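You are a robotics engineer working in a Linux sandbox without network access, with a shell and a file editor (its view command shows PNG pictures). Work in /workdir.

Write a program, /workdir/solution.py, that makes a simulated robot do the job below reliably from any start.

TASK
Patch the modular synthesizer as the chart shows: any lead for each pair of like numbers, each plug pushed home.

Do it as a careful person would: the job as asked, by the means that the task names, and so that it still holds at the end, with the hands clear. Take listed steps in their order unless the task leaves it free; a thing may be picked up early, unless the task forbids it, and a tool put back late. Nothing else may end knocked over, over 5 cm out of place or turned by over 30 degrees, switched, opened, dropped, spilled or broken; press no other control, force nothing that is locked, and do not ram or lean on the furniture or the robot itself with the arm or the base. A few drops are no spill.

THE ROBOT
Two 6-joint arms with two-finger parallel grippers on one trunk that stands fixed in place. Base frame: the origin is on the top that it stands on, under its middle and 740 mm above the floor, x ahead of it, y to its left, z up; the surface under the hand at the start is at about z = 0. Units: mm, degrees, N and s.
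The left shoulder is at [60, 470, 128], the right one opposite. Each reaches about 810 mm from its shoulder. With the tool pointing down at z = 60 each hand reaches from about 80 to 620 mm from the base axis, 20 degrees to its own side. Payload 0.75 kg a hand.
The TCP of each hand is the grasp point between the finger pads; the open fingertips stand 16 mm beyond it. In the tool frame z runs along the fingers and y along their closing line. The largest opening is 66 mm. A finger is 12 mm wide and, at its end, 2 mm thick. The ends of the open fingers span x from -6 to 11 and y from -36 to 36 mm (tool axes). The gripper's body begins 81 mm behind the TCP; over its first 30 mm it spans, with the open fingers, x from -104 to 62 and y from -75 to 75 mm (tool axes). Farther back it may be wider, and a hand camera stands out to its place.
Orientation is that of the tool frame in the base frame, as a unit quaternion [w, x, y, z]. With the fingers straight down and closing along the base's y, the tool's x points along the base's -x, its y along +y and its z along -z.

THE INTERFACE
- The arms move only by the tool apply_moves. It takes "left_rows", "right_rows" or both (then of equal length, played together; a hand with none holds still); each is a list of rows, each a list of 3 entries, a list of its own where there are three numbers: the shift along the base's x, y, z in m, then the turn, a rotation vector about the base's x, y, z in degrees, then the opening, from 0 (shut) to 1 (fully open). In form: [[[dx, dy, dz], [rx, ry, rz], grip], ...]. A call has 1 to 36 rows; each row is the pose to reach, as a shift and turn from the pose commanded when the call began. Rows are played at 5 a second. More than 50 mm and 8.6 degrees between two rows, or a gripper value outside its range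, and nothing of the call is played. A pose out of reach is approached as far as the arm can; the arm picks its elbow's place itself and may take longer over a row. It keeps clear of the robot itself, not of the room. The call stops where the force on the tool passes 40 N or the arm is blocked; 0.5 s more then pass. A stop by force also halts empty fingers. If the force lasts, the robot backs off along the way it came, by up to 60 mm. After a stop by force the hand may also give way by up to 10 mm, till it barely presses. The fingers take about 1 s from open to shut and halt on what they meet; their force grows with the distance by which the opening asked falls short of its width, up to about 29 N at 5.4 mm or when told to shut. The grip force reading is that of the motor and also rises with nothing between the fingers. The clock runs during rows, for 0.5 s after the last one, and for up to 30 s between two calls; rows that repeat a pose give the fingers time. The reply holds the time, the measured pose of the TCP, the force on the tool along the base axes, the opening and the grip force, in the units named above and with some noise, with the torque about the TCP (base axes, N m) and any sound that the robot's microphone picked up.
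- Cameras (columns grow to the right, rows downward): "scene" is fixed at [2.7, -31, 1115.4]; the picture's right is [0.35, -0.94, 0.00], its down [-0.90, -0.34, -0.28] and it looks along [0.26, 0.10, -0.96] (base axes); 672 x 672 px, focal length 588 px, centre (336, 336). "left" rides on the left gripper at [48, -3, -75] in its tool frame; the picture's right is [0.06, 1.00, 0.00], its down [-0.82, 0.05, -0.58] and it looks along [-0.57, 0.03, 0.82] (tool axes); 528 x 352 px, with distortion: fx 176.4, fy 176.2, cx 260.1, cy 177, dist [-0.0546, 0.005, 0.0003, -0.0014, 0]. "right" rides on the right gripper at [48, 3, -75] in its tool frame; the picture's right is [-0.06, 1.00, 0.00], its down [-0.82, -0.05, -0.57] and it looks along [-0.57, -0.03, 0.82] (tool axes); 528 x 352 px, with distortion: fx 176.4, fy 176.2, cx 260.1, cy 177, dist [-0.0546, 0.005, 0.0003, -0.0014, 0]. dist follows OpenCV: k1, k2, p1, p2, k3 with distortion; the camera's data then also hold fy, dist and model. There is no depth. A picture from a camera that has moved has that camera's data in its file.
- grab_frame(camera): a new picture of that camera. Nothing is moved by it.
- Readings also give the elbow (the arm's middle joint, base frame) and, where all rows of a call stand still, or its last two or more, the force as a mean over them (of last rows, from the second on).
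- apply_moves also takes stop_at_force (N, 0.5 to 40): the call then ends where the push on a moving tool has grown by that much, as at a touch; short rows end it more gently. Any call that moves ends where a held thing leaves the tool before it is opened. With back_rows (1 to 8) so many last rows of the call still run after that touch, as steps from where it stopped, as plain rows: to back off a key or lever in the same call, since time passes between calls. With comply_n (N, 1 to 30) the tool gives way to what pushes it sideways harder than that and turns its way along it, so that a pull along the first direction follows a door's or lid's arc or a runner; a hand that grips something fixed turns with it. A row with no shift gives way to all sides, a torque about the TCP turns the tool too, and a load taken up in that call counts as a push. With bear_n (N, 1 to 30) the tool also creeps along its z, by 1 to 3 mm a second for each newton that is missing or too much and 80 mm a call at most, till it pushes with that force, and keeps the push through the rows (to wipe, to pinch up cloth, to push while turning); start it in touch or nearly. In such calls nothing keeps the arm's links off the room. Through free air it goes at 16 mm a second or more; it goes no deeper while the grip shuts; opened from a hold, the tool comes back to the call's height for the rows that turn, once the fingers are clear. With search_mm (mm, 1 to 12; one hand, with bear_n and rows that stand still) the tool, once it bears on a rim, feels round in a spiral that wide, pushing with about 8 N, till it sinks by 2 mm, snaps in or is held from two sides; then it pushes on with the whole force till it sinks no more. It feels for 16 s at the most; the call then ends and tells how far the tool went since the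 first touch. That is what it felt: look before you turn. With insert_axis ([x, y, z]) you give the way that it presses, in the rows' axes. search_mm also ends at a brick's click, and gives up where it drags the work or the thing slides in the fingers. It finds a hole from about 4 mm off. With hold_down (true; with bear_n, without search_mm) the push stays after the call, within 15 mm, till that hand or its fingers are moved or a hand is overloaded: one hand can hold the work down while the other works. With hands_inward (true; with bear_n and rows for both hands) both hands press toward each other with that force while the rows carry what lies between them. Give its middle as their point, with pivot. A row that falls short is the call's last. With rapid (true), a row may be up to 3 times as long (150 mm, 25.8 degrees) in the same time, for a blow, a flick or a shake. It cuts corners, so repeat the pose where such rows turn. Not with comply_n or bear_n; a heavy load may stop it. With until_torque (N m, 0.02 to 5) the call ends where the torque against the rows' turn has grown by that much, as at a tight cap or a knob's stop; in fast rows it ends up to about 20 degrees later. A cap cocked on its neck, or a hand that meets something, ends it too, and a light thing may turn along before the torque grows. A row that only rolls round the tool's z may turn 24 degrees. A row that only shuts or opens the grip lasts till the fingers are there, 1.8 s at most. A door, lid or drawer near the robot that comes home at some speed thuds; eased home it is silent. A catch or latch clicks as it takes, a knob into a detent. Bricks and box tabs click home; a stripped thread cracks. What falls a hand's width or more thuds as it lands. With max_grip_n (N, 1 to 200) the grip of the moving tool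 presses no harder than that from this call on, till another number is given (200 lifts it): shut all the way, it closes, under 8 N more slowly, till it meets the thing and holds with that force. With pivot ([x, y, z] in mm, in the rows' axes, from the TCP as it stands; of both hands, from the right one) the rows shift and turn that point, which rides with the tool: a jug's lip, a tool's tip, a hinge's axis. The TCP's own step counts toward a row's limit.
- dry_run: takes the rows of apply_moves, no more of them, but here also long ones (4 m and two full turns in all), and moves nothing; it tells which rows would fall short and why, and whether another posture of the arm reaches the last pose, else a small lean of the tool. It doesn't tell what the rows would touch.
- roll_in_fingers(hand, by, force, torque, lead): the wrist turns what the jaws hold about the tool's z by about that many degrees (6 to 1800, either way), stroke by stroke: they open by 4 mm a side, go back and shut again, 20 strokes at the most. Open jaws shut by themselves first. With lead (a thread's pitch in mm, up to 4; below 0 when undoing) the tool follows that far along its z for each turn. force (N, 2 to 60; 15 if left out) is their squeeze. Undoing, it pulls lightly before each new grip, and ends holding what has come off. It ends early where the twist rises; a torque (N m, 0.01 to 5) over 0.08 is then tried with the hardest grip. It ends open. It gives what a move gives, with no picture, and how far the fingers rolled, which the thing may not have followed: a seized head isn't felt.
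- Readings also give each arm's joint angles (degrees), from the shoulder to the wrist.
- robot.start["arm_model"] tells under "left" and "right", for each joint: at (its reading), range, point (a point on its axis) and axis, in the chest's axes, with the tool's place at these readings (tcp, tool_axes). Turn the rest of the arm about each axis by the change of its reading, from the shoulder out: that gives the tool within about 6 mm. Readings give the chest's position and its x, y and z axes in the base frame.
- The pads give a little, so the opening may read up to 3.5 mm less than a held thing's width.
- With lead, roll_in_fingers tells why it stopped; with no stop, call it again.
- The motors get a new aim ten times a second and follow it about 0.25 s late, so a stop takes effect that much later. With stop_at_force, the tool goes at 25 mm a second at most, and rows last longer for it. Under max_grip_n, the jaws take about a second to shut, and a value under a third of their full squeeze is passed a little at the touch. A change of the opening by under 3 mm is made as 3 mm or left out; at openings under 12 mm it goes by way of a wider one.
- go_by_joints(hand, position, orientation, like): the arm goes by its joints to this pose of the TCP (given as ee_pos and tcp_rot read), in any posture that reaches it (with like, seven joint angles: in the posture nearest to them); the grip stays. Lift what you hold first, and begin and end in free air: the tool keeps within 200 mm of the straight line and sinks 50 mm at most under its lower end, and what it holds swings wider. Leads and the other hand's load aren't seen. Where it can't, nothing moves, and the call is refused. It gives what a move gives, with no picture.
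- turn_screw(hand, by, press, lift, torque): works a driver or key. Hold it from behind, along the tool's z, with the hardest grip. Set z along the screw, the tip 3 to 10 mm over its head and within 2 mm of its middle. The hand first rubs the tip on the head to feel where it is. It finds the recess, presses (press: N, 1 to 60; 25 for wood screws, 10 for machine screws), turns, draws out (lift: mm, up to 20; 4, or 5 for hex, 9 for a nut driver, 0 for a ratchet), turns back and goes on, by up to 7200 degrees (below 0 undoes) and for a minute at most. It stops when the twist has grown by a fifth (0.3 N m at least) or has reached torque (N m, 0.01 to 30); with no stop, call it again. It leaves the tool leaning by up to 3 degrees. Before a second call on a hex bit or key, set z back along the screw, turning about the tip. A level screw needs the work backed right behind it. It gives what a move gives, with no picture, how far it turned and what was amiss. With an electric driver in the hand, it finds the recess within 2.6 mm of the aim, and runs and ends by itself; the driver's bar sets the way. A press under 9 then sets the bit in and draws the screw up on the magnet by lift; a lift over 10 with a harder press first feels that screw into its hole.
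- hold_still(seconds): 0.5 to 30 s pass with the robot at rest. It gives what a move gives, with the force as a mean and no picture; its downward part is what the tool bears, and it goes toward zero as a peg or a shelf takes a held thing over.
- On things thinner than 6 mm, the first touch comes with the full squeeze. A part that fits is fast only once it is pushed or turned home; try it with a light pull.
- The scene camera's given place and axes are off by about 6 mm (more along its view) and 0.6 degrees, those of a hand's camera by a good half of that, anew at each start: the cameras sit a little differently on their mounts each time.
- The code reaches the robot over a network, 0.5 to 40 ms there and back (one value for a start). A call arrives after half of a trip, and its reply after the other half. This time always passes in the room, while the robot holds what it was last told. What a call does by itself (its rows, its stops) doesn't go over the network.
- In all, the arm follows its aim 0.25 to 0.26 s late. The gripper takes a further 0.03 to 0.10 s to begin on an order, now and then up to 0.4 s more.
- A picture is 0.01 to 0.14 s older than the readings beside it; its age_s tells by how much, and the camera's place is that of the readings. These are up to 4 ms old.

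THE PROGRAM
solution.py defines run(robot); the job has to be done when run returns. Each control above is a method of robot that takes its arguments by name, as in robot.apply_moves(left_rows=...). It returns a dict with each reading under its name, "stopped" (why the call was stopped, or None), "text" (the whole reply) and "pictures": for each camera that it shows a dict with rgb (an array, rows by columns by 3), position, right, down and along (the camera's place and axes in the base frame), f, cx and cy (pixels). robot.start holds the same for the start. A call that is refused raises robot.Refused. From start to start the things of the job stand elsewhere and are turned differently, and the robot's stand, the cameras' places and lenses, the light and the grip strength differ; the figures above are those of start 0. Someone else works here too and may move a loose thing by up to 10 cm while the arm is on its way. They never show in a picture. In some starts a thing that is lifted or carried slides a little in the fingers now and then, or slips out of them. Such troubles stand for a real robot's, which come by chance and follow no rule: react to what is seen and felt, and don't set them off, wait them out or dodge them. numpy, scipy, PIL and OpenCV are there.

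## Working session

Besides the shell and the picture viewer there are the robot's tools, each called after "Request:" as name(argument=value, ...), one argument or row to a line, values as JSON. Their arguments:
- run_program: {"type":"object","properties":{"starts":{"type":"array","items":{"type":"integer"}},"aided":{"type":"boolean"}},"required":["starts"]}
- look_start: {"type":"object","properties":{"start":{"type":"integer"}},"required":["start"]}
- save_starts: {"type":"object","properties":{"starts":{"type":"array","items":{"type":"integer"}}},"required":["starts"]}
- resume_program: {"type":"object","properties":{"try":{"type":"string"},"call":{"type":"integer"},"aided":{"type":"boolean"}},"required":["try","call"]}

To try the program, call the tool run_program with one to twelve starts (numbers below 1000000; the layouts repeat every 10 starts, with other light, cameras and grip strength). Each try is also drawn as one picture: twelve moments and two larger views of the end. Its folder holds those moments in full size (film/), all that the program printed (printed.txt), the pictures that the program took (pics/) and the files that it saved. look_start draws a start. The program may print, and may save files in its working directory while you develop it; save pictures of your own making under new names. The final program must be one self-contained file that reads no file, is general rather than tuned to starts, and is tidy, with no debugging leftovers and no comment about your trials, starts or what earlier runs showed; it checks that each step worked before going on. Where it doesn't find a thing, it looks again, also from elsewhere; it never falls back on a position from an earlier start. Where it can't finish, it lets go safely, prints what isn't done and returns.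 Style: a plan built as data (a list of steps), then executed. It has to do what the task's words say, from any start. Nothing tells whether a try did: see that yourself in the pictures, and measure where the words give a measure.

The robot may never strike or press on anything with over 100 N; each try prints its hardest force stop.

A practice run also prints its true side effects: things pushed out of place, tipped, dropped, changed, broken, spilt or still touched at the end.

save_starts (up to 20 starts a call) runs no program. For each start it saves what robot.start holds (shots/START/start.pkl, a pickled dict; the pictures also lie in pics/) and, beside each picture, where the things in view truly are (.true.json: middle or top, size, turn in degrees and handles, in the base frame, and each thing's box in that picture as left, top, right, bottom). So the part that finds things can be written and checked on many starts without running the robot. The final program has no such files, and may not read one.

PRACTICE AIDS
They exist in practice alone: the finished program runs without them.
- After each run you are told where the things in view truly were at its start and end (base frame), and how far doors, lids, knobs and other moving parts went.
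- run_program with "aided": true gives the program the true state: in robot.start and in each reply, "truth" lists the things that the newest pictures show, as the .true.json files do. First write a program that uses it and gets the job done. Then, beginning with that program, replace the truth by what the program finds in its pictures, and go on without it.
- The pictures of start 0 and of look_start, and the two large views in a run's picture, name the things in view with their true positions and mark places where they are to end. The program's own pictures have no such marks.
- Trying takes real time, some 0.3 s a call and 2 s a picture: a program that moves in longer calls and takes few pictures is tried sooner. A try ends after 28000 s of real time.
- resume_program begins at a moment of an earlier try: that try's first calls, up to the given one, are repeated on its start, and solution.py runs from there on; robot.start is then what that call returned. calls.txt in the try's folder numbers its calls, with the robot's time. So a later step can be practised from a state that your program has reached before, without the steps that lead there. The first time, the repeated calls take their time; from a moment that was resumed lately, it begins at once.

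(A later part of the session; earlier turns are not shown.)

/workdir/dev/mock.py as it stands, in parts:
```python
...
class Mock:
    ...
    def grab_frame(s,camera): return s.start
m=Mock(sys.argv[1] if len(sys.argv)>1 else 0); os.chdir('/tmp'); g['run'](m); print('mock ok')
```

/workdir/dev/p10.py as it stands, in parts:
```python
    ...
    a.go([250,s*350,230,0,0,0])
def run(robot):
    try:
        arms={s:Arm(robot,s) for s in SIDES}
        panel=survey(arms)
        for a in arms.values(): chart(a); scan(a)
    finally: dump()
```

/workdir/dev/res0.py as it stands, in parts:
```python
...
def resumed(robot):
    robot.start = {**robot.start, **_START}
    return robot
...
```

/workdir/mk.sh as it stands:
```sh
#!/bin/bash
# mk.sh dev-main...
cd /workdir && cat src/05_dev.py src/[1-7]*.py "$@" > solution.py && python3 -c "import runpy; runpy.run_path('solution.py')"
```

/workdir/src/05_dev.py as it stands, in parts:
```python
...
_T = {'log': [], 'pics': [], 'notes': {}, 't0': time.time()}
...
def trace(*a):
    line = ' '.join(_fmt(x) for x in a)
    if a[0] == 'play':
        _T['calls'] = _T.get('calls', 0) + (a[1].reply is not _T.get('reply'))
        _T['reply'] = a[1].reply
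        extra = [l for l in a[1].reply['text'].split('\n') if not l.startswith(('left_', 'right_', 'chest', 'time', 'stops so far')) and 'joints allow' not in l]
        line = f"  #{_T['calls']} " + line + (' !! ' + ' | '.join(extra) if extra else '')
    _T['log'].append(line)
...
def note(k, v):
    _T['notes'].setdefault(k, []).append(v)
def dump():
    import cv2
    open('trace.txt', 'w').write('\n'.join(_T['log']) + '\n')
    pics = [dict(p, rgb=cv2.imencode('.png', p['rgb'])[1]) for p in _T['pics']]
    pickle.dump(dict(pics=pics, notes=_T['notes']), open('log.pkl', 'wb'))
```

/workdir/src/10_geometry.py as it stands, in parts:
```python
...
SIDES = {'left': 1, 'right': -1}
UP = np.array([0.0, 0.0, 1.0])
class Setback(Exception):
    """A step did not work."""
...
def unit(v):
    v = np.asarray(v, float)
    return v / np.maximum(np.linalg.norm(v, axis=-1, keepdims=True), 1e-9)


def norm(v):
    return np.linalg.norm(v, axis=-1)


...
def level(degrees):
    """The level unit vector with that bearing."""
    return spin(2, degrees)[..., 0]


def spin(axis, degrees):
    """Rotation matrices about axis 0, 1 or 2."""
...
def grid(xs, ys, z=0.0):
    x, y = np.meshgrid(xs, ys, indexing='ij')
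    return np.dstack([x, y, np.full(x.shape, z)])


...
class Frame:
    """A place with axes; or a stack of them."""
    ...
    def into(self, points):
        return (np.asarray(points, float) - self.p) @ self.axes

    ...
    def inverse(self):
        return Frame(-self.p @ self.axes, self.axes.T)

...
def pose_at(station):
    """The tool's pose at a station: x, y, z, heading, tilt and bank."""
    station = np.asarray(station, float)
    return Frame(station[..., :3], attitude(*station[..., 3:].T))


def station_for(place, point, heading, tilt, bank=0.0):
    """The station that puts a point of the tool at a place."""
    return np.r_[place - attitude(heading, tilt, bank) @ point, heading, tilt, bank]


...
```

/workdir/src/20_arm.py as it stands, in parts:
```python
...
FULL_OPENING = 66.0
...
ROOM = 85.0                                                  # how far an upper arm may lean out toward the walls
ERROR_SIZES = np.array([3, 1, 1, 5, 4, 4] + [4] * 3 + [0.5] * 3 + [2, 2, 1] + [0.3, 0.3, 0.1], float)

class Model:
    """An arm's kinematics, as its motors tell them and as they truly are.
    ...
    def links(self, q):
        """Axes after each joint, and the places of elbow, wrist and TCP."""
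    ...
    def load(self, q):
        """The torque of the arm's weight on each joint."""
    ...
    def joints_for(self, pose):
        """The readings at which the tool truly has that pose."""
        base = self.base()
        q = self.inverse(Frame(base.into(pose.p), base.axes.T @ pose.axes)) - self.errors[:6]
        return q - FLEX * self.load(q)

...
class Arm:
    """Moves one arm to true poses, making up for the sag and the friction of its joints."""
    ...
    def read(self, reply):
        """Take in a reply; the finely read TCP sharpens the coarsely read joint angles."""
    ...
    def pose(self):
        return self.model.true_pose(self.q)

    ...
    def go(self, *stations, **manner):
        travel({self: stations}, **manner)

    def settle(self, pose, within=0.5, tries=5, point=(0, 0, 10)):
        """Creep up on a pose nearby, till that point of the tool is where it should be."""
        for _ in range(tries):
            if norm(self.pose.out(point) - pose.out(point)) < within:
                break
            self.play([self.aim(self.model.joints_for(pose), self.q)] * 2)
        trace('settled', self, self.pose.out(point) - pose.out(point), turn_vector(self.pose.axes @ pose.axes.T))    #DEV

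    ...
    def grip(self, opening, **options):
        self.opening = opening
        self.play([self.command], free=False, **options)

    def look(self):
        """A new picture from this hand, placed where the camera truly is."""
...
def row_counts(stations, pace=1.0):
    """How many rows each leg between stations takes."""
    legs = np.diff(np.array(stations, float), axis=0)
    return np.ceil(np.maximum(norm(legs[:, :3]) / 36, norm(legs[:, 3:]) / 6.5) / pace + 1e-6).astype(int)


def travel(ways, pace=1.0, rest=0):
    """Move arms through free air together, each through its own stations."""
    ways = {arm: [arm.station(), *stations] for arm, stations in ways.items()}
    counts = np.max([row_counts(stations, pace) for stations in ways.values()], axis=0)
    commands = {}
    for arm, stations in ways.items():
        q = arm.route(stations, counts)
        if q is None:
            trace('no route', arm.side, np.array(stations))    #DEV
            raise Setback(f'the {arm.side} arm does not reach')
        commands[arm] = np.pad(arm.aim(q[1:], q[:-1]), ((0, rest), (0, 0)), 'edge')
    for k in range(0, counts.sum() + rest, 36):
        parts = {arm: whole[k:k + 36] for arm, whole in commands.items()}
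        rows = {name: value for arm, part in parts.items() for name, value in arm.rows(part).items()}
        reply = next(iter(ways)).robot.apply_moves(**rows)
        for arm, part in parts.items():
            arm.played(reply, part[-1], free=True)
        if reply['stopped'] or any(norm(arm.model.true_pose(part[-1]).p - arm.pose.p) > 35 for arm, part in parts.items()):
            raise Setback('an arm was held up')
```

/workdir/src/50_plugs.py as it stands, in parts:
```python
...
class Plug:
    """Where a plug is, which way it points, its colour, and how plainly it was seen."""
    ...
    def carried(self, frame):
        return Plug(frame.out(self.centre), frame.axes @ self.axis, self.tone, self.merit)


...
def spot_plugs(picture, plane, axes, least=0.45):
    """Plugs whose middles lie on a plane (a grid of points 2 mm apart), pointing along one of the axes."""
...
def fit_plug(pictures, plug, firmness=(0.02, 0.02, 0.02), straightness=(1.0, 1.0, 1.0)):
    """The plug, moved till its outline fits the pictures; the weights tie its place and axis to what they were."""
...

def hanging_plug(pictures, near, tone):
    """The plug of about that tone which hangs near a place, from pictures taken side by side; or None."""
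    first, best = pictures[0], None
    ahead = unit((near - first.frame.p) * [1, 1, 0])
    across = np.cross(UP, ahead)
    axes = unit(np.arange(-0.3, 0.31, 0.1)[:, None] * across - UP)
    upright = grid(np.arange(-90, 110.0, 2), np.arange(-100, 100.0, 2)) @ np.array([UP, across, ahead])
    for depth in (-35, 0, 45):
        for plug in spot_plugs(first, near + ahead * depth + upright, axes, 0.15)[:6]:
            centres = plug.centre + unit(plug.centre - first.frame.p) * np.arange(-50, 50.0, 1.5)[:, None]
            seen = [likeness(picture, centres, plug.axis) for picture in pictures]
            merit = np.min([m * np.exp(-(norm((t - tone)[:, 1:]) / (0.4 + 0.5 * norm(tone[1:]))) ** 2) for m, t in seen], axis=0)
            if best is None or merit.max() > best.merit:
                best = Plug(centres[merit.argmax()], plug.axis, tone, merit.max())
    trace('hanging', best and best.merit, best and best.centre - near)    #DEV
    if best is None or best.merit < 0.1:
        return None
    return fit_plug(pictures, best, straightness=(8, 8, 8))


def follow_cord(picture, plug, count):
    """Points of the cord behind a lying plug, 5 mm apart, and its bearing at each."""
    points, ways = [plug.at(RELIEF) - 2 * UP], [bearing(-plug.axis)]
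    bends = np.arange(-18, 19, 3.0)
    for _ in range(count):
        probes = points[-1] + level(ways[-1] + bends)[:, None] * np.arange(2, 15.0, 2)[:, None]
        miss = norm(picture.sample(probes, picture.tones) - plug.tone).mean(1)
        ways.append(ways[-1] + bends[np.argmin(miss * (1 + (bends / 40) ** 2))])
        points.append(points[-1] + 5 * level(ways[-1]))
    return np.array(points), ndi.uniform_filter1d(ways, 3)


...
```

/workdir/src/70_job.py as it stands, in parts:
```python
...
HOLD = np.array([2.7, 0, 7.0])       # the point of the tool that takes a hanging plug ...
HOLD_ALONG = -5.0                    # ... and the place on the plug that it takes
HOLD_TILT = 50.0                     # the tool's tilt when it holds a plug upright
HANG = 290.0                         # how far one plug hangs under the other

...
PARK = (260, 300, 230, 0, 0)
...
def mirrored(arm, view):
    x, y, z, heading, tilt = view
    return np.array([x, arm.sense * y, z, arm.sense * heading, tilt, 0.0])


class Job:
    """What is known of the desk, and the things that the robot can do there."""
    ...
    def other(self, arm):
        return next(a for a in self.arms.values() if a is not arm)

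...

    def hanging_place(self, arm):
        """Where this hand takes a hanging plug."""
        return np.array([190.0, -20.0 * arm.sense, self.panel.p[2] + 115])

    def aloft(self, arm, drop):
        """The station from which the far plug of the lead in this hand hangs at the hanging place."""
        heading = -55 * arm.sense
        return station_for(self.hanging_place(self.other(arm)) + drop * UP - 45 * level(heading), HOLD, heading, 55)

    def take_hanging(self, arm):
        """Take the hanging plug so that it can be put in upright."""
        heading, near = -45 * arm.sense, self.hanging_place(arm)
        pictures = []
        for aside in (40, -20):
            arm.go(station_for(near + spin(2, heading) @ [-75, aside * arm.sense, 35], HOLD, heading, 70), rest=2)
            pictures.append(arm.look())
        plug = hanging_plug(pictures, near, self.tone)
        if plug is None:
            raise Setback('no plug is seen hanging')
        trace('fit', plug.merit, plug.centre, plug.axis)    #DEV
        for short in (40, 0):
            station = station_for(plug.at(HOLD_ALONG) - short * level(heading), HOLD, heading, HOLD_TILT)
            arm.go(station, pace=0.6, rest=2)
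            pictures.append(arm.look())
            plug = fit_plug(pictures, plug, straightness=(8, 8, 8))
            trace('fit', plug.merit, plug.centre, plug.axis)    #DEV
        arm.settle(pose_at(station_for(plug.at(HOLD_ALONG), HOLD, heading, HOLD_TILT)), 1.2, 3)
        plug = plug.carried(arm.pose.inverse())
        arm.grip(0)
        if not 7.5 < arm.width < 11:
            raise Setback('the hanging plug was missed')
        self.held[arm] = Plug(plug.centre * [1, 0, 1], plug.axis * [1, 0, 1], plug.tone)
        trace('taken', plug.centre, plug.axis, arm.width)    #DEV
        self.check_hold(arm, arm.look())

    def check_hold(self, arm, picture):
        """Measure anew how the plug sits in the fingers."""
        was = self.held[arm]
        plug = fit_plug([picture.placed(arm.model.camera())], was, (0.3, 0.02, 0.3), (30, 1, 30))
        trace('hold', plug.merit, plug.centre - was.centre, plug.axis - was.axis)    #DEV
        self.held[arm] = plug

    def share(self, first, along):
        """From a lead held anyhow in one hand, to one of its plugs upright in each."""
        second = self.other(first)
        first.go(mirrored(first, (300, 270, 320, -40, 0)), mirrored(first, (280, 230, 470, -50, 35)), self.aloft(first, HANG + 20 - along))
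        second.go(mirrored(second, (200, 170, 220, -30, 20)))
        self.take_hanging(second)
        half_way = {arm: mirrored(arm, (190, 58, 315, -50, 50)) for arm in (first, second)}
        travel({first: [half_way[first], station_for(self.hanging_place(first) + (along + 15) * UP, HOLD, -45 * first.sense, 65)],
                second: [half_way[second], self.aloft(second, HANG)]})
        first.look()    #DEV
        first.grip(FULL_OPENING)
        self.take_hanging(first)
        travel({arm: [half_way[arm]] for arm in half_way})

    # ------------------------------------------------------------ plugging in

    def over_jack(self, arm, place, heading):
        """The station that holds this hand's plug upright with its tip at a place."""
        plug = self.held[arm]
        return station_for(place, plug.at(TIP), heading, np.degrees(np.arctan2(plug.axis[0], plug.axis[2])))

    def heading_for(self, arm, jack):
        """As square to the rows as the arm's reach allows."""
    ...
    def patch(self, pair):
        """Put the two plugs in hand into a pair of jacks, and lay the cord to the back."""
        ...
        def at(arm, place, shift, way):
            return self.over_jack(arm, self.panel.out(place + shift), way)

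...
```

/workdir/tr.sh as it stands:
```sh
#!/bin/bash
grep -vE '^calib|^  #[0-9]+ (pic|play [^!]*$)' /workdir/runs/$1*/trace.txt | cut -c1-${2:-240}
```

```bash
cd /workdir && cat >> src/05_dev.py <<'E'
def _pack(x):
    import numpy as np
    n = type(x).__name__
    if n == 'Arm': return ('@arm', x.side)
    if n in ('Frame', 'Plug'): return ('@' + n, _pack(x.__dict__))
    if isinstance(x, np.ndarray): return ('@arr', x.tolist(), str(x.dtype))
    if isinstance(x, dict): return ('@dict', [(_pack(k), _pack(v)) for k, v in x.items()])
    if isinstance(x, (list, tuple, set)): return ('@' + n, [_pack(v) for v in x])
    return x.item() if isinstance(x, np.generic) else x
def _unpack(x, job):
    import numpy as np
    if not isinstance(x, tuple): return x
    k = x[0][1:]
    if k == 'arm': return job.arms[x[1]]
    if k in ('Frame', 'Plug'):
        o = globals()[k].__new__(globals()[k]); o.__dict__.update(_unpack(x[1], job)); return o
    if k == 'arr': return np.array(x[1], x[2])
    if k == 'dict': return {_unpack(a, job): _unpack(b, job) for a, b in x[1]}
    return {'list': list, 'tuple': tuple, 'set': set}[k](_unpack(v, job) for v in x[1])
def snap(job, label):
    d = {k: v for k, v in job.__dict__.items() if k not in ('robot', 'arms', 'sightings')}
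    arms = {s: (a.model.errors, a.command, a.opening) for s, a in job.arms.items()}
    note('snap', (_T.get('calls', 0), label, _pack((d, arms))))
    trace('SNAP', _T.get('calls', 0), label)
def restore(robot):
    robot.start = {**robot.start, **_START}
    job = Job(robot)
    d, arms = _unpack(_SNAP[2], job)
    job.__dict__.update(d)
    for s, (e, c, o) in arms.items():
        job.arms[s].model.errors, job.arms[s].command, job.arms[s].opening = e, c, o
    _T['calls'] = _SNAP[0]
    return job
E
cat > res.sh <<'E'
#!/bin/bash
# res.sh RUN CALL main.py : build a solution that resumes from a snapshot
cd /workdir && python3 - "$1" "$2" > dev/_res.py <<'P'
import pickle,sys,glob,numpy as np
run=glob.glob(f'runs/{sys.argv[1]}*')[0]
N=pickle.load(open(run+'/log.pkl','rb'))['notes']
print('_START =',N['start'][0])
print('_SNAP =',[s for s in N['snap'] if s[0]==int(sys.argv[2])][-1])
print("note('start',_START)")
P
./mk.sh dev/_res.py $3
E
chmod +x res.sh
cat >> src/05_dev.py <<'E'
def note_start(robot):
    import numpy as np
    def plain(x):
        return {k: plain(v) for k, v in x.items()} if isinstance(x, dict) else np.asarray(x).tolist()
    st = robot.start
    note('start', {'arm_model': plain(st['arm_model']), 'pictures': {s: plain(dict(st['pictures'][s], rgb=[[[0, 0, 0]]])) for s in ('left', 'right')}})
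E
python3 - <<'E'
import re
s=open('/workdir/src/20_arm.py').read()
s=s.replace('''def travel(ways, pace=1.0, rest=0):
    """Move arms through free air together, each through its own stations."""''','''def travel(ways, pace=1.0, rest=0, calm=False):
    """Move arms through free air together, each through its own stations; calmly, a hanging lead is not set swinging."""''')
s=s.replace('''        commands[arm] = np.pad(arm.aim''','''        if calm:
            q = ndi.convolve1d(np.pad(q, ((len(CALM) // 2,) * 2, (0, 0)), 'edge'), CALM / CALM.sum(), axis=0, mode='nearest')
        commands[arm] = np.pad(arm.aim''')
s=s.replace("for k in range(0, counts.sum() + rest, 36):","for k in range(0, len(commands[arm]), 36):")
s=s.replace("ERROR_SIZES =","CALM = np.array([1, 2, 3, 4, 5, 4, 3, 2, 1.0])               # spreads each row over two swings of a hanging lead\nERROR_SIZES =",1)
open('/workdir/src/20_arm.py','w').write(s)
E
python3 - <<'E'
import pickle
N=pickle.load(open('/workdir/runs/018_start0/log.pkl','rb'))['notes']
open('/workdir/dev/p12.py','w').write(open('/workdir/dev/res0.py').read()+'\n_S='+repr(N['state'][0])+'''
def run(robot):
    try:
        note('start',_START)
        job=Job(resumed(robot)); _T['calls']=61
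        for s,e in _S['errors'].items(): job.arms[s].model.errors=np.array(e)
        job.panel=Frame(*_S['panel']); job.chart=Frame(*_S['chart']); job.pairs=_S['pairs']; job.tone=np.array([2.48,.71,.59])
        a=job.arms['left']; a.opening=0; b=job.arms['right']
        snap(job,'picked')
        def watch(n):
            out=[]
            for i in range(n):
                r=robot.hold_still(seconds=0.5 if i%4!=3 else 0.75); _T['calls']+=1
                out.append((r['time'],[np.round(t.get('middle',0)).tolist() for t in r['truth'] if 'red' in t['name']]))
            for o in out: trace('w',o)
        way=[mirrored(a, (300, 270, 320, -40, 0)), mirrored(a, (280, 230, 470, -50, 35)), job.aloft(a, HANG + 20)]
        r=robot.grab_frame(camera='scene'); trace(r['truth'][:4]); _T['calls']+=1
        a.go(*way,calm=True); watch(16)
        a.go(way[1],calm=True); watch(8)
        a.go(way[2]); watch(20)
    except Setback as e: trace('SETBACK',e); print(e)
    finally: dump()
''')
E
./mk.sh dev/p12.py; grep -n "truth" dev/p9.py dev/p10.py | head -5 | cut -c1-250
```

```text
(no output)
```

```bash
cd /workdir && grep -n "truth" dev/*.py | grep -v "^dev/p12\|^dev/t20" | head -5 | cut -c1-300; ls shots/0; python3 -c "
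import json,glob; f=glob.glob('shots/0/**/*scene*.true.json',recursive=True)[0]; print(str(json.load(open(f)))[:900])"
```

```text
dev/p1.py:3:    print(robot.start.get('truth'))
dev/p1.py:20:    for t,c,r in b.log: print(c,[(x['name']) for x in r.get('truth',[])])
pics
start.pkl
{'time_s': 0.0, 'things': [{'name': 'red patch lead', 'centre': [206.0, 391.0, 4.0], 'corners': [[219.0, 464.0, 5.0], [199.0, 465.0, 3.0], [177.0, 305.0, 5.0], [212.0, 308.0, 5.0]], 'top_z': 7.0, 'box': [129, 312, 205, 361]}, {'name': 'red plug', 'centre': [173.0, 282.0, 5.0], 'size': [10.0, 10.0, 50.0], 'yaw': 168.0, 'tilt': 90, 'foot_top_z': [-1.0, 11.0], 'box': [198, 360, 220, 375]}, {'name': 'red plug', 'centre': [206.0, 285.0, 5.0], 'size': [10.0, 10.0, 50.0], 'yaw': 167.0, 'tilt': 90, 'foot_top_z': [-1.0, 11.0], 'box': [204, 343, 225, 359]}, {'name': 'orange patch lead', 'centre': [245.0, 397.0, 2.0], 'corners': [[274.0, 312.0, 5.0], [248.0, 472.0, 2.0], [227.0, 470.0, 2.0], [243.0, 312.0, 5.0]], 'top_z': 5.0, 'box': [133, 298, 216, 331]}, {'name': 'orange plug', 'centre': [247.0, 290.0, 5.0], 'size': [10.0, 10.0, 50.0], 'yaw': 39.0, 'tilt': 90, 'foot_top_z': [0.0, 10.0], 'box': [2
```

```bash
cd /workdir && sed -i "s/np.round(t.get('middle',0)).tolist() for t in r\['truth'\] if 'red' in t\['name'\]/t['centre'] for t in (r['truth']['things'] if isinstance(r['truth'],dict) else r['truth']) if 'red plug' in t['name']/; s/trace(r\['truth'\]\[:4\]); //" dev/p12.py && ./mk.sh dev/p12.py
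```

```text
(no output)
```

Request:
resume_program(
  try="018_start0",
  call=61,
  aided=true,
)

```text
start 0: the program ran to its end; ended at 152 s after 49 calls; force stops 0; side effects: wj red lead is still touched; picture: runs/019_start0/film.png
truly, at the start (base frame, mm): red patch lead middle [206.0, 391.0, 4.0]; red plug middle [173.0, 282.0, 5.0], turned 168.0 degrees; red plug middle [206.0, 285.0, 5.0], turned 167.0 degrees; orange patch lead middle [245.0, 397.0, 2.0]; orange plug middle [247.0, 290.0, 5.0], turned 39.0 degrees; orange plug middle [277.0, 289.0, 5.0], turned -178.0 degrees; yellow patch lead middle [315.0, 416.0, 2.0]; yellow plug middle [311.0, 306.0, 5.0], turned 21.0 degrees; yellow plug middle [343.0, 310.0, 5.0], turned 36.0 degrees; green patch lead middle [374.0, 411.0, 2.0]; green plug middle [371.0, 301.0, 5.0], turned 160.0 degrees; green plug middle [404.0, 305.0, 5.0], turned 172.0 degrees; blue patch lead middle [512.0, 447.0, 2.0]; blue plug middle [474.0, 344.0, 5.0], turned 74.0 degrees; blue plug middle [507.0, 337.0, 5.0], turned 14.0 degrees; purple patch lead middle [209.0, -331.0, 2.0]
truly, at the end (base frame, mm): red patch lead middle [201.0, 12.0, 352.0]; red plug middle [165.0, 52.0, 466.0], turned 114.0 degrees; red plug middle [193.0, -1.0, 162.0], turned -59.0 degrees; orange patch lead middle [245.0, 397.0, 2.0]; orange plug middle [247.0, 290.0, 5.0], turned 149.0 degrees; orange plug middle [277.0, 289.0, 5.0], turned 152.0 degrees; yellow patch lead middle [315.0, 416.0, 2.0]; yellow plug middle [311.0, 306.0, 5.0], turned 21.0 degrees; yellow plug middle [343.0, 310.0, 5.0], turned 36.0 degrees; green patch lead middle [374.0, 411.0, 2.0]; green plug middle [371.0, 301.0, 5.0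], turned 160.0 degrees; green plug middle [404.0, 305.0, 5.0], turned 172.0 degrees; blue patch lead middle [512.0, 447.0, 2.0]; blue plug middle [474.0, 344.0, 5.0], turned 74.0 degrees; blue plug middle [507.0, 337.0, 5.0], turned 14.0 degrees; purple patch lead middle [209.0, -331.0, 2.0]
```

```bash
cd /workdir && cat runs/019*/trace.txt | cut -c1-130
```

```text
SNAP 61 picked
  #63 play left t=97.9 at [172.4, 67.4, 484.7, -54.6, 52.5, 0.1] F [0.5, 3.5, -2.4] w 9.1 [0.61, -1.25, 2.79, -1.08, -2.16, 1.33]
  #64 play left t=99.0 at [163.4, 55.4, 485.6, -55.1, 55.5, 0.1] F [0.3, 0.1, 1.4] w 9.1 [0.42, -0.27, 0.65, -0.13, 0.26, 0.64]
w (100.0, [[164.0, 47.0, 471.0], [166.0, -32.0, 175.0]])
w (101.0, [[164.0, 47.0, 471.0], [150.0, -19.0, 174.0]])
w (102.1, [[164.0, 47.0, 471.0], [155.0, -1.0, 172.0]])
w (103.4, [[164.0, 47.0, 471.0], [166.0, -32.0, 173.0]])
w (104.4, [[164.0, 47.0, 471.0], [163.0, -17.0, 171.0]])
w (105.4, [[164.0, 47.0, 471.0], [173.0, 2.0, 169.0]])
w (106.5, [[164.0, 47.0, 471.0], [188.0, 17.0, 168.0]])
w (107.8, [[164.0, 47.0, 471.0], [177.0, -12.0, 170.0]])
w (108.8, [[164.0, 47.0, 471.0], [187.0, 6.0, 168.0]])
w (109.8, [[164.0, 47.0, 471.0], [197.0, 19.0, 168.0]])
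w (110.8, [[164.0, 47.0, 471.0], [203.0, 22.0, 168.0]])
w (112.2, [[164.0, 47.0, 471.0], [196.0, 9.0, 168.0]])
w (113.2, [[164.0, 47.0, 471.0], [200.0, 17.0, 168.0]])
w (114.2, [[164.0, 47.0, 471.0], [197.0, 10.0, 168.0]])
w (115.2, [[164.0, 47.0, 471.0], [192.0, -4.0, 168.0]])
w (116.6, [[164.0, 47.0, 471.0], [192.0, -6.0, 168.0]])
  #81 play left t=119.9 at [278.7, 224.0, 467.9, -50.4, 34.8, -0.0] F [-2.0, 2.0, -4.9] w 9.1 [-1.33, -0.07, -0.49, 0.51, 0.47, -0
w (120.9, [[278.0, 221.0, 454.0], [326.0, 180.0, 136.0]])
w (121.9, [[278.0, 221.0, 454.0], [331.0, 187.0, 136.0]])
w (123.0, [[278.0, 221.0, 454.0], [327.0, 186.0, 136.0]])
w (124.3, [[278.0, 221.0, 454.0], [327.0, 181.0, 136.0]])
w (125.3, [[278.0, 221.0, 454.0], [328.0, 184.0, 136.0]])
w (126.3, [[278.0, 221.0, 454.0], [322.0, 182.0, 136.0]])
w (127.4, [[278.0, 221.0, 454.0], [312.0, 176.0, 136.0]])
w (128.7, [[278.0, 221.0, 454.0], [324.0, 181.0, 136.0]])
  #90 play left t=130.4 at [164.1, 60.1, 478.8, -54.7, 54.2, -0.1] F [-0.5, 4.6, -5.4] w 9.1 [0.77, 0.49, -0.94, -0.74, -0.22, 0.2
w (131.4, [[165.0, 52.0, 466.0], [193.0, 1.0, 162.0]])
w (132.5, [[165.0, 52.0, 466.0], [197.0, 2.0, 162.0]])
w (133.5, [[165.0, 52.0, 466.0], [193.0, -1.0, 162.0]])
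w (134.8, [[165.0, 52.0, 466.0], [193.0, -1.0, 162.0]])
w (135.8, [[165.0, 52.0, 466.0], [193.0, -1.0, 162.0]])
w (136.9, [[165.0, 52.0, 466.0], [193.0, -1.0, 162.0]])
w (137.9, [[165.0, 52.0, 466.0], [193.0, -1.0, 162.0]])
w (139.2, [[165.0, 52.0, 466.0], [193.0, -1.0, 162.0]])
w (140.2, [[165.0, 52.0, 466.0], [193.0, -1.0, 162.0]])
w (141.2, [[165.0, 52.0, 466.0], [193.0, -1.0, 162.0]])
w (142.3, [[165.0, 52.0, 466.0], [193.0, -1.0, 162.0]])
w (143.6, [[165.0, 52.0, 466.0], [193.0, -1.0, 162.0]])
w (144.6, [[165.0, 52.0, 466.0], [193.0, -1.0, 162.0]])
w (145.7, [[165.0, 52.0, 466.0], [193.0, -1.0, 162.0]])
w (146.7, [[165.0, 52.0, 466.0], [193.0, -1.0, 162.0]])
w (148.0, [[165.0, 52.0, 466.0], [193.0, -1.0, 162.0]])
w (149.0, [[165.0, 52.0, 466.0], [193.0, -1.0, 162.0]])
w (150.0, [[165.0, 52.0, 466.0], [193.0, -1.0, 162.0]])
w (151.1, [[165.0, 52.0, 466.0], [193.0, -1.0, 162.0]])
w (152.4, [[165.0, 52.0, 466.0], [193.0, -1.0, 162.0]])
```

```bash
cd /workdir && cat dev/mock.py | head -30 | cut -c1-200; cat > dev/t21.py <<'E'
import sys; sys.path.insert(0,'dev')
from dv import *
st=pickle.load(open('shots/0/start.pkl','rb')); m=Model(st,'left'); print(m.upper,m.fore,m.hand,m.limits)
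def ok(s):
    q=m.joints_for(pose_at(np.array([s,s],float)))
    lean = m.links(q)[0][1][:, 1, 2] * m.upper
    return ((q>m.limits[0])&(q<m.limits[1])).all() and lean.max()<ROOM
for z in (400,430,460,490):
    print(z,[(y,next((t for t in range(0,100,2) if ok([150,y,z,-70,t,0])),None)) for y in (0,40,80,120,160,200,250,300)])
print([(y,[h for h in range(-100,-20,10) if ok([150,y,160,h,50,0])]) for y in (0,-40,-80,-120,-160,-200)])
E
python3 dev/t21.py
```

```text
import time; time.sleep=lambda s:0
import pickle, runpy, sys, os, numpy as np
g=runpy.run_path('solution.py')
class Mock:
    class Refused(Exception): pass
    def __init__(s,st):
        s.start=pickle.load(open(f'shots/{st}/start.pkl','rb')); s.m={h:g['Model'](s.start,h) for h in ('left','right')}; s.r=dict(s.start)
    def apply_moves(s,**k):
        r=dict(s.r); r['text']=''
        for h,m in s.m.items():
            if h+'_rows' in k:
                rows=k[h+'_rows']; assert len(rows)<=36
                a=np.array([[0]*6]+[x[0]+x[1] for x in rows]); R=g['turn'](a[:,3:])
                assert np.linalg.norm(np.diff(a[:,:3],axis=0),axis=1).max()<.05 and g['norm'](g['turn_vector'](R[1:]@R[:-1].transpose(0,2,1))).max()<8.6
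                f=m.forward(np.delete(r[h+'_joint angles'],2)); f=g['Frame'](f.p+a[-1,:3]*1000,R[-1]@f.axes)
                r[h+'_joint angles']=np.insert(m.inverse(f),2,0); r[h+'_ee_pos']=f.p; r[h+'_grip_width']=max(9,rows[-1][2]*66)
        s.r=r; return r
    def grab_frame(s,camera): return s.start
m=Mock(sys.argv[1] if len(sys.argv)>1 else 0); os.chdir('/tmp'); g['run'](m); print('mock ok')
305.9087935970458 300.0296318699205 199.7352748014231 [[-171.   -100.     29.23 -171.      9.   -171.  ]
 [ 171.     66.    174.    171.    122.    171.  ]]
400 [(0, 26), (40, 18), (80, 10), (120, 6), (160, 4), (200, 2), (250, 2), (300, 58)]
430 [(0, 34), (40, 26), (80, 18), (120, 14), (160, 10), (200, 10), (250, 10), (300, 58)]
460 [(0, 42), (40, 34), (80, 28), (120, 20), (160, 18), (200, 16), (250, 16), (300, 58)]
490 [(0, 48), (40, 42), (80, 36), (120, 30), (160, 24), (200, 24), (250, 22), (300, 58)]
[(0, [-100, -90, -80, -70, -60, -50, -40, -30]), (-40, [-100, -90, -80, -70, -60, -50, -40, -30]), (-80, [-100, -90, -80, -70, -60, -50, -40, -30]), (-120, [-100, -90, -80, -70, -60, -50, -40, -30]), (-160, [-100, -90, -80, -70, -60, -50, -40, -30]), (-200, [-100, -90, -80, -70, -60, -50, -40])]
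```

```bash
cd /workdir && python3 - <<'E'
s=open('src/50_plugs.py').read()
a=s.index('def hanging_plug'); b=s.index('def follow_cord')
s=s[:a]+'''def hanging_plug(picture, near, reach, tone):
    """The plug of about that tone which hangs within reach of a place; or None."""
    ahead = unit((near - picture.frame.p) * [1, 1, 0])
    across = np.cross(UP, ahead)
    axes = unit(np.arange(-0.3, 0.31, 0.1)[:, None] * across - UP)
    upright = grid(np.arange(-reach, reach, 2.0), np.arange(-reach, reach, 2.0)) @ np.array([UP, across, ahead])
    spotted = [plug for scale in 1.15 ** np.arange(-3, 4)
               for plug in spot_plugs(picture, picture.frame.p + scale * (near - picture.frame.p) + upright, axes, 0.15)]

    def worth(plug):
        return plug.merit * np.exp(-(norm((plug.tone - tone)[1:]) / (0.4 + 0.5 * norm(tone[1:]))) ** 2)

    plugs = [fit_plug([picture], plug, straightness=(8, 8, 8)) for plug in sorted(spotted, key=worth)[-6:]]
    best = max(plugs, key=worth, default=None)
    trace('hanging', *([worth(best), best.merit, best.centre - near] if best else []))    #DEV
    return best if best and worth(best) > 0.3 else None


'''+s[b:]
open('src/50_plugs.py','w').write(s)
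s=open('src/70_job.py').read()
a=s.index('    def hanging_place'); b=s.index('    def check_hold')
s=s[:a]+'''    def hanging_place(self, arm):
        """Where this hand takes a hanging plug."""
        return np.array([165.0, -50.0 * arm.sense, self.panel.p[2] + 105])

    def aloft(self, arm, drop):
        """The station from which the far plug of the lead in this hand hangs at the hanging place."""
        heading = -INWARD * arm.sense
        return station_for(self.hanging_place(self.other(arm)) + drop * UP - 55 * level(heading), HOLD, heading, 35)

    def see_hanging(self, arm, near, reach):
        picture = arm.look()
        plug = hanging_plug(picture, near, reach, self.tone)
        if plug is None:
            raise Setback('no plug is seen hanging')
        return picture, plug

    def take_hanging(self, arm):
        """Take the hanging plug so that it can be put in upright."""
        heading = -INWARD * arm.sense

        def by(place, ahead=0, aside=0, above=0):
            return station_for(place + spin(2, heading) @ [ahead, aside * arm.sense, above], HOLD, heading, HOLD_TILT)

        arm.go(by(self.hanging_place(arm), -75, 0, 40), rest=2)
        plug = self.see_hanging(arm, self.hanging_place(arm), 80)[1]
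        # The swing dies while the lead leans on a finger.
        arm.go(by(plug.centre, 15, 0, 25), by(plug.centre, 15, 60, 25), rest=5)
        arm.go(by(plug.centre, 15, 12, 25), pace=0.1, rest=1)
        first, plug = self.see_hanging(arm, plug.centre, 40)
        arm.go(by(plug.centre, 0, -20 * np.sign(arm.pose.into(plug.centre)[1] * -arm.sense), 20), rest=2)
        second, plug = self.see_hanging(arm, plug.centre, 16)
        plug = fit_plug([first, second], plug, straightness=(8, 8, 8))
        trace('fit', plug.merit, plug.centre, plug.axis)    #DEV
        watch(self)    #DEV
        arm.go(by(plug.at(HOLD_ALONG)), pace=0.4, rest=2)
        arm.settle(pose_at(by(plug.at(HOLD_ALONG))), 1.2, 3)
        plug = fit_plug([first, second, arm.look()], plug, straightness=(8, 8, 8))
        trace('fit', plug.merit, plug.centre, plug.axis)    #DEV
        plug = plug.carried(arm.pose.inverse())
        arm.grip(0)
        if not 7.5 < arm.width < 11:
            raise Setback('the hanging plug was missed')
        self.held[arm] = Plug(plug.centre * [1, 0, 1], plug.axis * [1, 0, 1], plug.tone)
        trace('taken', plug.centre, plug.axis, arm.width)    #DEV
        self.check_hold(arm, arm.look())

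'''+s[b:]
a=s.index('    def share'); b=s.index('    # ------------------------------------------------------------ plugging in')
s=s[:a]+'''    def share(self, first, along):
        """From a lead held anyhow in one hand, to one of its plugs upright in each."""
        second = self.other(first)
        top = self.aloft(first, HANG + 20 - along)
        travel({first: [mirrored(first, (240, 270, 330, -40, 0)), mirrored(first, (170, 220, top[2], -INWARD, 35)), top],
                second: [mirrored(second, PARK), mirrored(second, (200, 230, 230, -30, 20)), mirrored(second, (150, 130, 220, -INWARD, 45))]})
        self.take_hanging(second)
        snap(self, 'one')    #DEV
        half_way = {arm: mirrored(arm, (165, 75, 315, -INWARD, 45)) for arm in (first, second)}
        travel({first: [half_way[first], station_for(self.hanging_place(first) + (along + 15) * UP, HOLD, -INWARD * first.sense, 65)],
                second: [half_way[second], self.aloft(second, HANG)]})
        first.look()    #DEV
        first.grip(FULL_OPENING)
        self.take_hanging(first)
        travel({arm: [half_way[arm]] for arm in half_way})
        snap(self, 'both')    #DEV

'''+s[b:]
s=s.replace("HANG = 290.0 ","INWARD = 60.0                        # how far the hands head toward each other when they share a lead\nHANG = 290.0 ")
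open('src/70_job.py','w').write(s)
E
cat >> src/05_dev.py <<'E'
def watch(job, n=3):
    if not _T.get('watch'): return
    out = []
    for i in range(n):
        r = job.robot.hold_still(seconds=0.85); _T['calls'] += 1
        out.append([t['centre'] for t in r['truth'] if 'plug' in t['name'] and t['centre'][2] > 90])
    trace('watch', out)
E
cat > dev/p13.py <<'E'

def run(robot):
    try:
        job=restore(robot); _T['watch']='truth' in robot.start
        job.share(job.arms['left'],0)
        job.patch(job.pairs[0]); snap(job,'done')
    except Setback as e: trace('SETBACK',e); print(e)
    finally: dump()
E
./res.sh 019 61 dev/p13.py
```

```text
(no output)
```

Request:
resume_program(
  try="018_start0",
  call=61,
  aided=true,
)

```text
start 0: the program ran to its end; ended at 90 s after 0 calls; force stops 0; side effects: wj red lead is still touched; picture: runs/020_start0/film.png
truly, at the start (base frame, mm): red patch lead middle [206.0, 391.0, 4.0]; red plug middle [173.0, 282.0, 5.0], turned 168.0 degrees; red plug middle [206.0, 285.0, 5.0], turned 167.0 degrees; orange patch lead middle [245.0, 397.0, 2.0]; orange plug middle [247.0, 290.0, 5.0], turned 39.0 degrees; orange plug middle [277.0, 289.0, 5.0], turned -178.0 degrees; yellow patch lead middle [315.0, 416.0, 2.0]; yellow plug middle [311.0, 306.0, 5.0], turned 21.0 degrees; yellow plug middle [343.0, 310.0, 5.0], turned 36.0 degrees; green patch lead middle [374.0, 411.0, 2.0]; green plug middle [371.0, 301.0, 5.0], turned 160.0 degrees; green plug middle [404.0, 305.0, 5.0], turned 172.0 degrees; blue patch lead middle [512.0, 447.0, 2.0]; blue plug middle [474.0, 344.0, 5.0], turned 74.0 degrees; blue plug middle [507.0, 337.0, 5.0], turned 14.0 degrees; purple patch lead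 middle [209.0, -331.0, 2.0]
truly, at the end (base frame, mm): red patch lead middle [181.0, 320.0, 74.0]; red plug middle [159.0, 215.0, 144.0], turned 167.0 degrees; red plug middle [223.0, 223.0, 7.0], turned -4.0 degrees; orange patch lead middle [245.0, 397.0, 2.0]; orange plug middle [247.0, 290.0, 5.0], turned 149.0 degrees; orange plug middle [277.0, 289.0, 5.0], turned 152.0 degrees; yellow patch lead middle [315.0, 416.0, 2.0]; yellow plug middle [311.0, 306.0, 5.0], turned 21.0 degrees; yellow plug middle [343.0, 310.0, 5.0], turned 36.0 degrees; green patch lead middle [374.0, 411.0, 2.0]; green plug middle [371.0, 301.0, 5.0], turned 160.0 degrees; green plug middle [404.0, 305.0, 5.0], turned 172.0 degrees; blue patch lead middle [512.0, 447.0, 2.0]; blue plug middle [474.0, 344.0, 5.0], turned 74.0 degrees; blue plug middle [507.0, 337.0, 5.0], turned 14.0 degrees; purple patch lead middle [209.0, -331.0, 2.0]
the left arm does not reach
```

```bash
cd /workdir && ./tr.sh 020
```

```text
no route left [[161.11, 223.72, 156.97, 78.6, -0.38, -0.41], [240.0, 270.0, 330.0, -40.0, 0.0, 0.0], [170.0, 220.0, 474.69, -60.0, 35.0, 0.0], [136.6, 99.19, 474.69, -60.0, 35.0, 0.0]]
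SETBACK the left arm does not reach
```

```bash
cd /workdir && cat > dev/kin.py <<'E'
import sys; sys.path.insert(0,'dev')
from dv import *
class R: start=pickle.load(open('shots/0/start.pkl','rb'))
ARMS={s:Arm(R,s) for s in SIDES}
def why(stations,side='left',full=False):
    a=ARMS[side]; m=a.model; stations=[np.r_[s,[0]*(6-len(s))] for s in stations]; counts=row_counts(stations)
    pts=np.vstack([stations[0]]+[np.linspace(x,y,n+1)[1:] for x,y,n in zip(stations,stations[1:],counts)])
    q=m.joints_for(pose_at(pts)); lean=m.links(q)[0][1][:,1,2]*m.upper*a.sense
    bad=~((q>m.limits[0])&(q<m.limits[1])).all(1)|(lean>ROOM)
    for p,x,l in list(zip(pts[bad|full],q[bad|full],lean[bad|full]))[::2]: print(p.round(),x.round(),l.round())
    print('rows',len(q),'min',np.nanmin(q,0).round(),'max',np.nanmax(q,0).round(),'lean',np.nanmax(lean).round(),'step',np.nanmax(np.abs(np.diff(q,axis=0))).round())
E
python3 - <<'E'
import sys; sys.path.insert(0,'dev')
from kin import *
why([[161.11, 223.72, 156.97, 78.6, -0.38, -0.41], [240.0, 270.0, 330.0, -40.0, 0.0, 0.0], [170.0, 220.0, 474.69, -60.0, 35.0, 0.0], [136.6, 99.19, 474.69, -60.0, 35.0, 0.0]])
why([[161.11, 223.72, 156.97, 78.6, -0.38, -0.41], [240.0, 250.0, 350.0, -50.0, 0.0, 0.0], [180.0, 170.0, 474.69, -60.0, 28.0, 0.0], [136.6, 99.19, 474.69, -60.0, 35.0, 0.0]])
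why([(260,300,230,0,0),(200, 230, 230, -30, 20),(150, 130, 220, -60, 45),(128,15,197,-60,50),(165,-50,157,-60,50),(165,75,315,-60,45),(137,99,455,-60,35)])
why([(260,300,230,0,0),(170, 130, 230, -50, 30),(128,15,197,-60,50),(165,-50,157,-60,50),(165,75,315,-60,45),(137,99,455,-60,35)])
E
```

```text
[200. 241. 413. -51.  20.   0.] [ 61. -20.  76.  -3. 105.   8.] 92.0
[180. 227. 454. -57.  30.   0.] [ 68. -21.  70.  -5. 102.   8.] 103.0
[162. 190. 475. -60.  35.   0.] [ 76. -17.  64.  -9.  99.  12.] 88.0
rows 31 min [ 48. -22.  46. -15.  75.   8.] max [ 86.  -0. 121.   0. 109. 146.] lean 107.0 step 8.0
rows 29 min [ 51. -17.  46. -15.  75.   1.] max [ 86.  -0. 121.   0. 113. 146.] lean 81.0 step 7.0
[240. 277. 230. -10.   7.   0.] [ 50. -21. 112.  -4.  85.  41.] 86.0
[220. 253. 230. -20.  13.   0.] [ 60. -24. 115.  -9.  79.  41.] 108.0
[200. 230. 230. -30.  20.   0.] [ 69. -26. 117. -13.  73.  41.] 126.0
[186. 201. 227. -39.  27.   0.] [ 76. -27. 120. -18.  65.  41.] 133.0
[171. 173. 224. -47.  34.   0.] [ 81. -27. 123. -22.  56.  42.] 135.0
[157. 144. 221. -56.  41.   0.] [ 84. -26. 126. -26.  45.  41.] 133.0
[144. 101. 214. -60.  46.   0.] [ 87. -20. 125. -33.  37.  47.] 104.0
rows 32 min [ 40. -27.  56. -48.  26.  20.] max [ 92.  11. 128.  -0.  96.  64.] lean 135.0 step 12.0
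[230. 243. 230. -17.  10.   0.] [ 58. -20. 110.  -7.  82.  42.] 86.0
[210. 206. 230. -28.  17.   0.] [ 67. -19. 111. -11.  75.  41.] 93.0
[190. 168. 230. -39.  23.   0.] [ 75. -18. 112. -14.  68.  39.] 93.0
[170. 130. 230. -50.  30.   0.] [ 80. -17. 113. -17.  59.  36.] 89.0
rows 28 min [ 40. -20.  56. -48.  26.  20.] max [ 92.  11. 115.  -0.  96.  64.] lean 94.0 step 12.0
```

```bash
cd /workdir && python3 - <<'E'
import sys; sys.path.insert(0,'dev')
from kin import *
why([(260,300,230,0,0),(230, 170, 230, -30, 15),(170,80,220,-55,35),(128,15,197,-60,50),(165,-50,157,-60,50),(165,75,315,-60,42),(137,99,455,-60,35)])
s=open('src/70_job.py').read()
s=s.replace("mirrored(first, (240, 270, 330, -40, 0)), mirrored(first, (170, 220, top[2], -INWARD, 35))","mirrored(first, (250, 250, 350, -50, 0)), mirrored(first, (185, 165, top[2], -INWARD, 28))")
s=s.replace("[mirrored(second, PARK), mirrored(second, (200, 230, 230, -30, 20)), mirrored(second, (150, 130, 220, -INWARD, 45))]","[mirrored(second, PARK), mirrored(second, (230, 170, 230, -30, 15)), mirrored(second, (170, 80, 220, -55, 35))]")
s=s.replace("(165, 75, 315, -INWARD, 45)","(165, 75, 315, -INWARD, 42)")
open('src/70_job.py','w').write(s)
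E
./res.sh 019 61 dev/p13.py
```

```text
rows 29 min [ 40. -18.  56. -48.  26.  20.] max [ 92.  11. 114.  -0.  96.  64.] lean 76.0 step 12.0
```

Request:
resume_program(
  try="018_start0",
  call=61,
  aided=true,
)

```text
start 0: the program ran to its end; ended at 141 s after 36 calls; force stops 0; side effects: wj red lead is still touched; wj red lead is still touched; picture: runs/021_start0/film.png
truly, at the start (base frame, mm): red patch lead middle [206.0, 391.0, 4.0]; red plug middle [173.0, 282.0, 5.0], turned 168.0 degrees; red plug middle [206.0, 285.0, 5.0], turned 167.0 degrees; orange patch lead middle [245.0, 397.0, 2.0]; orange plug middle [247.0, 290.0, 5.0], turned 39.0 degrees; orange plug middle [277.0, 289.0, 5.0], turned -178.0 degrees; yellow patch lead middle [315.0, 416.0, 2.0]; yellow plug middle [311.0, 306.0, 5.0], turned 21.0 degrees; yellow plug middle [343.0, 310.0, 5.0], turned 36.0 degrees; green patch lead middle [374.0, 411.0, 2.0]; green plug middle [371.0, 301.0, 5.0], turned 160.0 degrees; green plug middle [404.0, 305.0, 5.0], turned 172.0 degrees; blue patch lead middle [512.0, 447.0, 2.0]; blue plug middle [474.0, 344.0, 5.0], turned 74.0 degrees; blue plug middle [507.0, 337.0, 5.0], turned 14.0 degrees; purple patch lead middle [209.0, -331.0, 2.0]
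truly, at the end (base frame, mm): red patch lead middle [159.0, -78.0, 338.0]; red plug middle [171.0, -58.0, 151.0], turned -23.0 degrees; red plug middle [138.0, -99.0, 438.0], turned -59.0 degrees; orange patch lead middle [245.0, 397.0, 2.0]; orange plug middle [247.0, 290.0, 5.0], turned 149.0 degrees; orange plug middle [277.0, 289.0, 5.0], turned 152.0 degrees; yellow patch lead middle [315.0, 416.0, 2.0]; yellow plug middle [311.0, 306.0, 5.0], turned 21.0 degrees; yellow plug middle [343.0, 310.0, 5.0], turned 36.0 degrees; green patch lead middle [374.0, 411.0, 2.0]; green plug middle [371.0, 301.0, 5.0], turned 160.0 degrees; green plug middle [404.0, 305.0, 5.0], turned 172.0 degrees; blue patch lead middle [512.0, 447.0, 2.0]; blue plug middle [474.0, 344.0, 5.0], turned 74.0 degrees; blue plug middle [507.0, 337.0, 5.0], turned 14.0 degrees; purple patch lead middle [209.0, -331.0, 2.0]
the hanging plug was missed
```

```bash
cd /workdir && ./tr.sh 021
```

```text
hanging 0.79 0.79 [-1.31, 15.75, -6.09]
hanging 0.46 0.48 [0.86, -22.19, -3.35]
hanging 0.77 0.79 [-2.33, -6.57, 1.61]
fit 0.38 [159.74, 34.72, 151.76] [0.05, 0.14, -0.99]
watch [[[136.0, 90.0, 463.0], [166.0, 30.0, 147.0]], [[136.0, 90.0, 463.0], [165.0, 29.0, 147.0]], [[136.0, 90.0, 463.0], [165.0, 29.0, 147.0]]]
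settled right t=114.4 at [158.1, 30.2, 162.5, 60.2, 49.9, -0.2] F [0.0, -3.2, 0.2] w 65.9 [0.44, -0.66, -0.74] [-0.19, -0.09, 0.16]
fit 0.23 [159.24, 34.88, 151.59] [0.02, 0.14, -0.99]
taken [5.42, 1.35, 10.57] [0.67, 0.05, 0.74] 9.10
hold 0.65 [1.18, 0.21, -0.3] [-0.0, -0.01, 0.0]
SNAP 78 one
hanging 0.80 0.80 [8.78, -8.17, -0.52]
hanging 0.75 0.76 [-4.04, -2.02, -6.74]
hanging 0.77 0.77 [-1.35, 0.0, 5.66]
fit 0.75 [173.22, -64.9, 152.57] [-0.34, 0.01, -0.94]
watch [[[170.0, -60.0, 151.0], [138.0, -99.0, 438.0]], [[170.0, -60.0, 151.0], [138.0, -99.0, 438.0]], [[170.0, -60.0, 151.0], [138.0, -99.0, 438.0]]]
settled left t=139.1 at [174.1, -60.3, 161.9, -59.9, 49.8, 0.3] F [-0.2, 0.7, -2.5] w 65.5 [1.0, 1.59, -1.99] [0.33, -0.19, 0.06]
fit 0.76 [173.52, -64.91, 153.07] [-0.35, 0.02, -0.94]
SETBACK the hanging plug was missed
```

```bash
cd /workdir && python3 dev/dv.py 021 f 4 0.85 0-12; tail -4 runs/021*/trace.txt | cut -c1-200
```

```text
  #96 pic 9 left take_hanging
fit 0.76 [173.52, -64.91, 153.07] [-0.35, 0.02, -0.94]
  #97 play left t=140.7 at [173.6, -61.1, 163.1, -59.9, 49.7, 0.1] F [-0.13, 1.74, -1.18] w 7.0 [0.23, -0.2, -0.16, -0.67, -0.11, 0.3]
SETBACK the hanging plug was missed
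```

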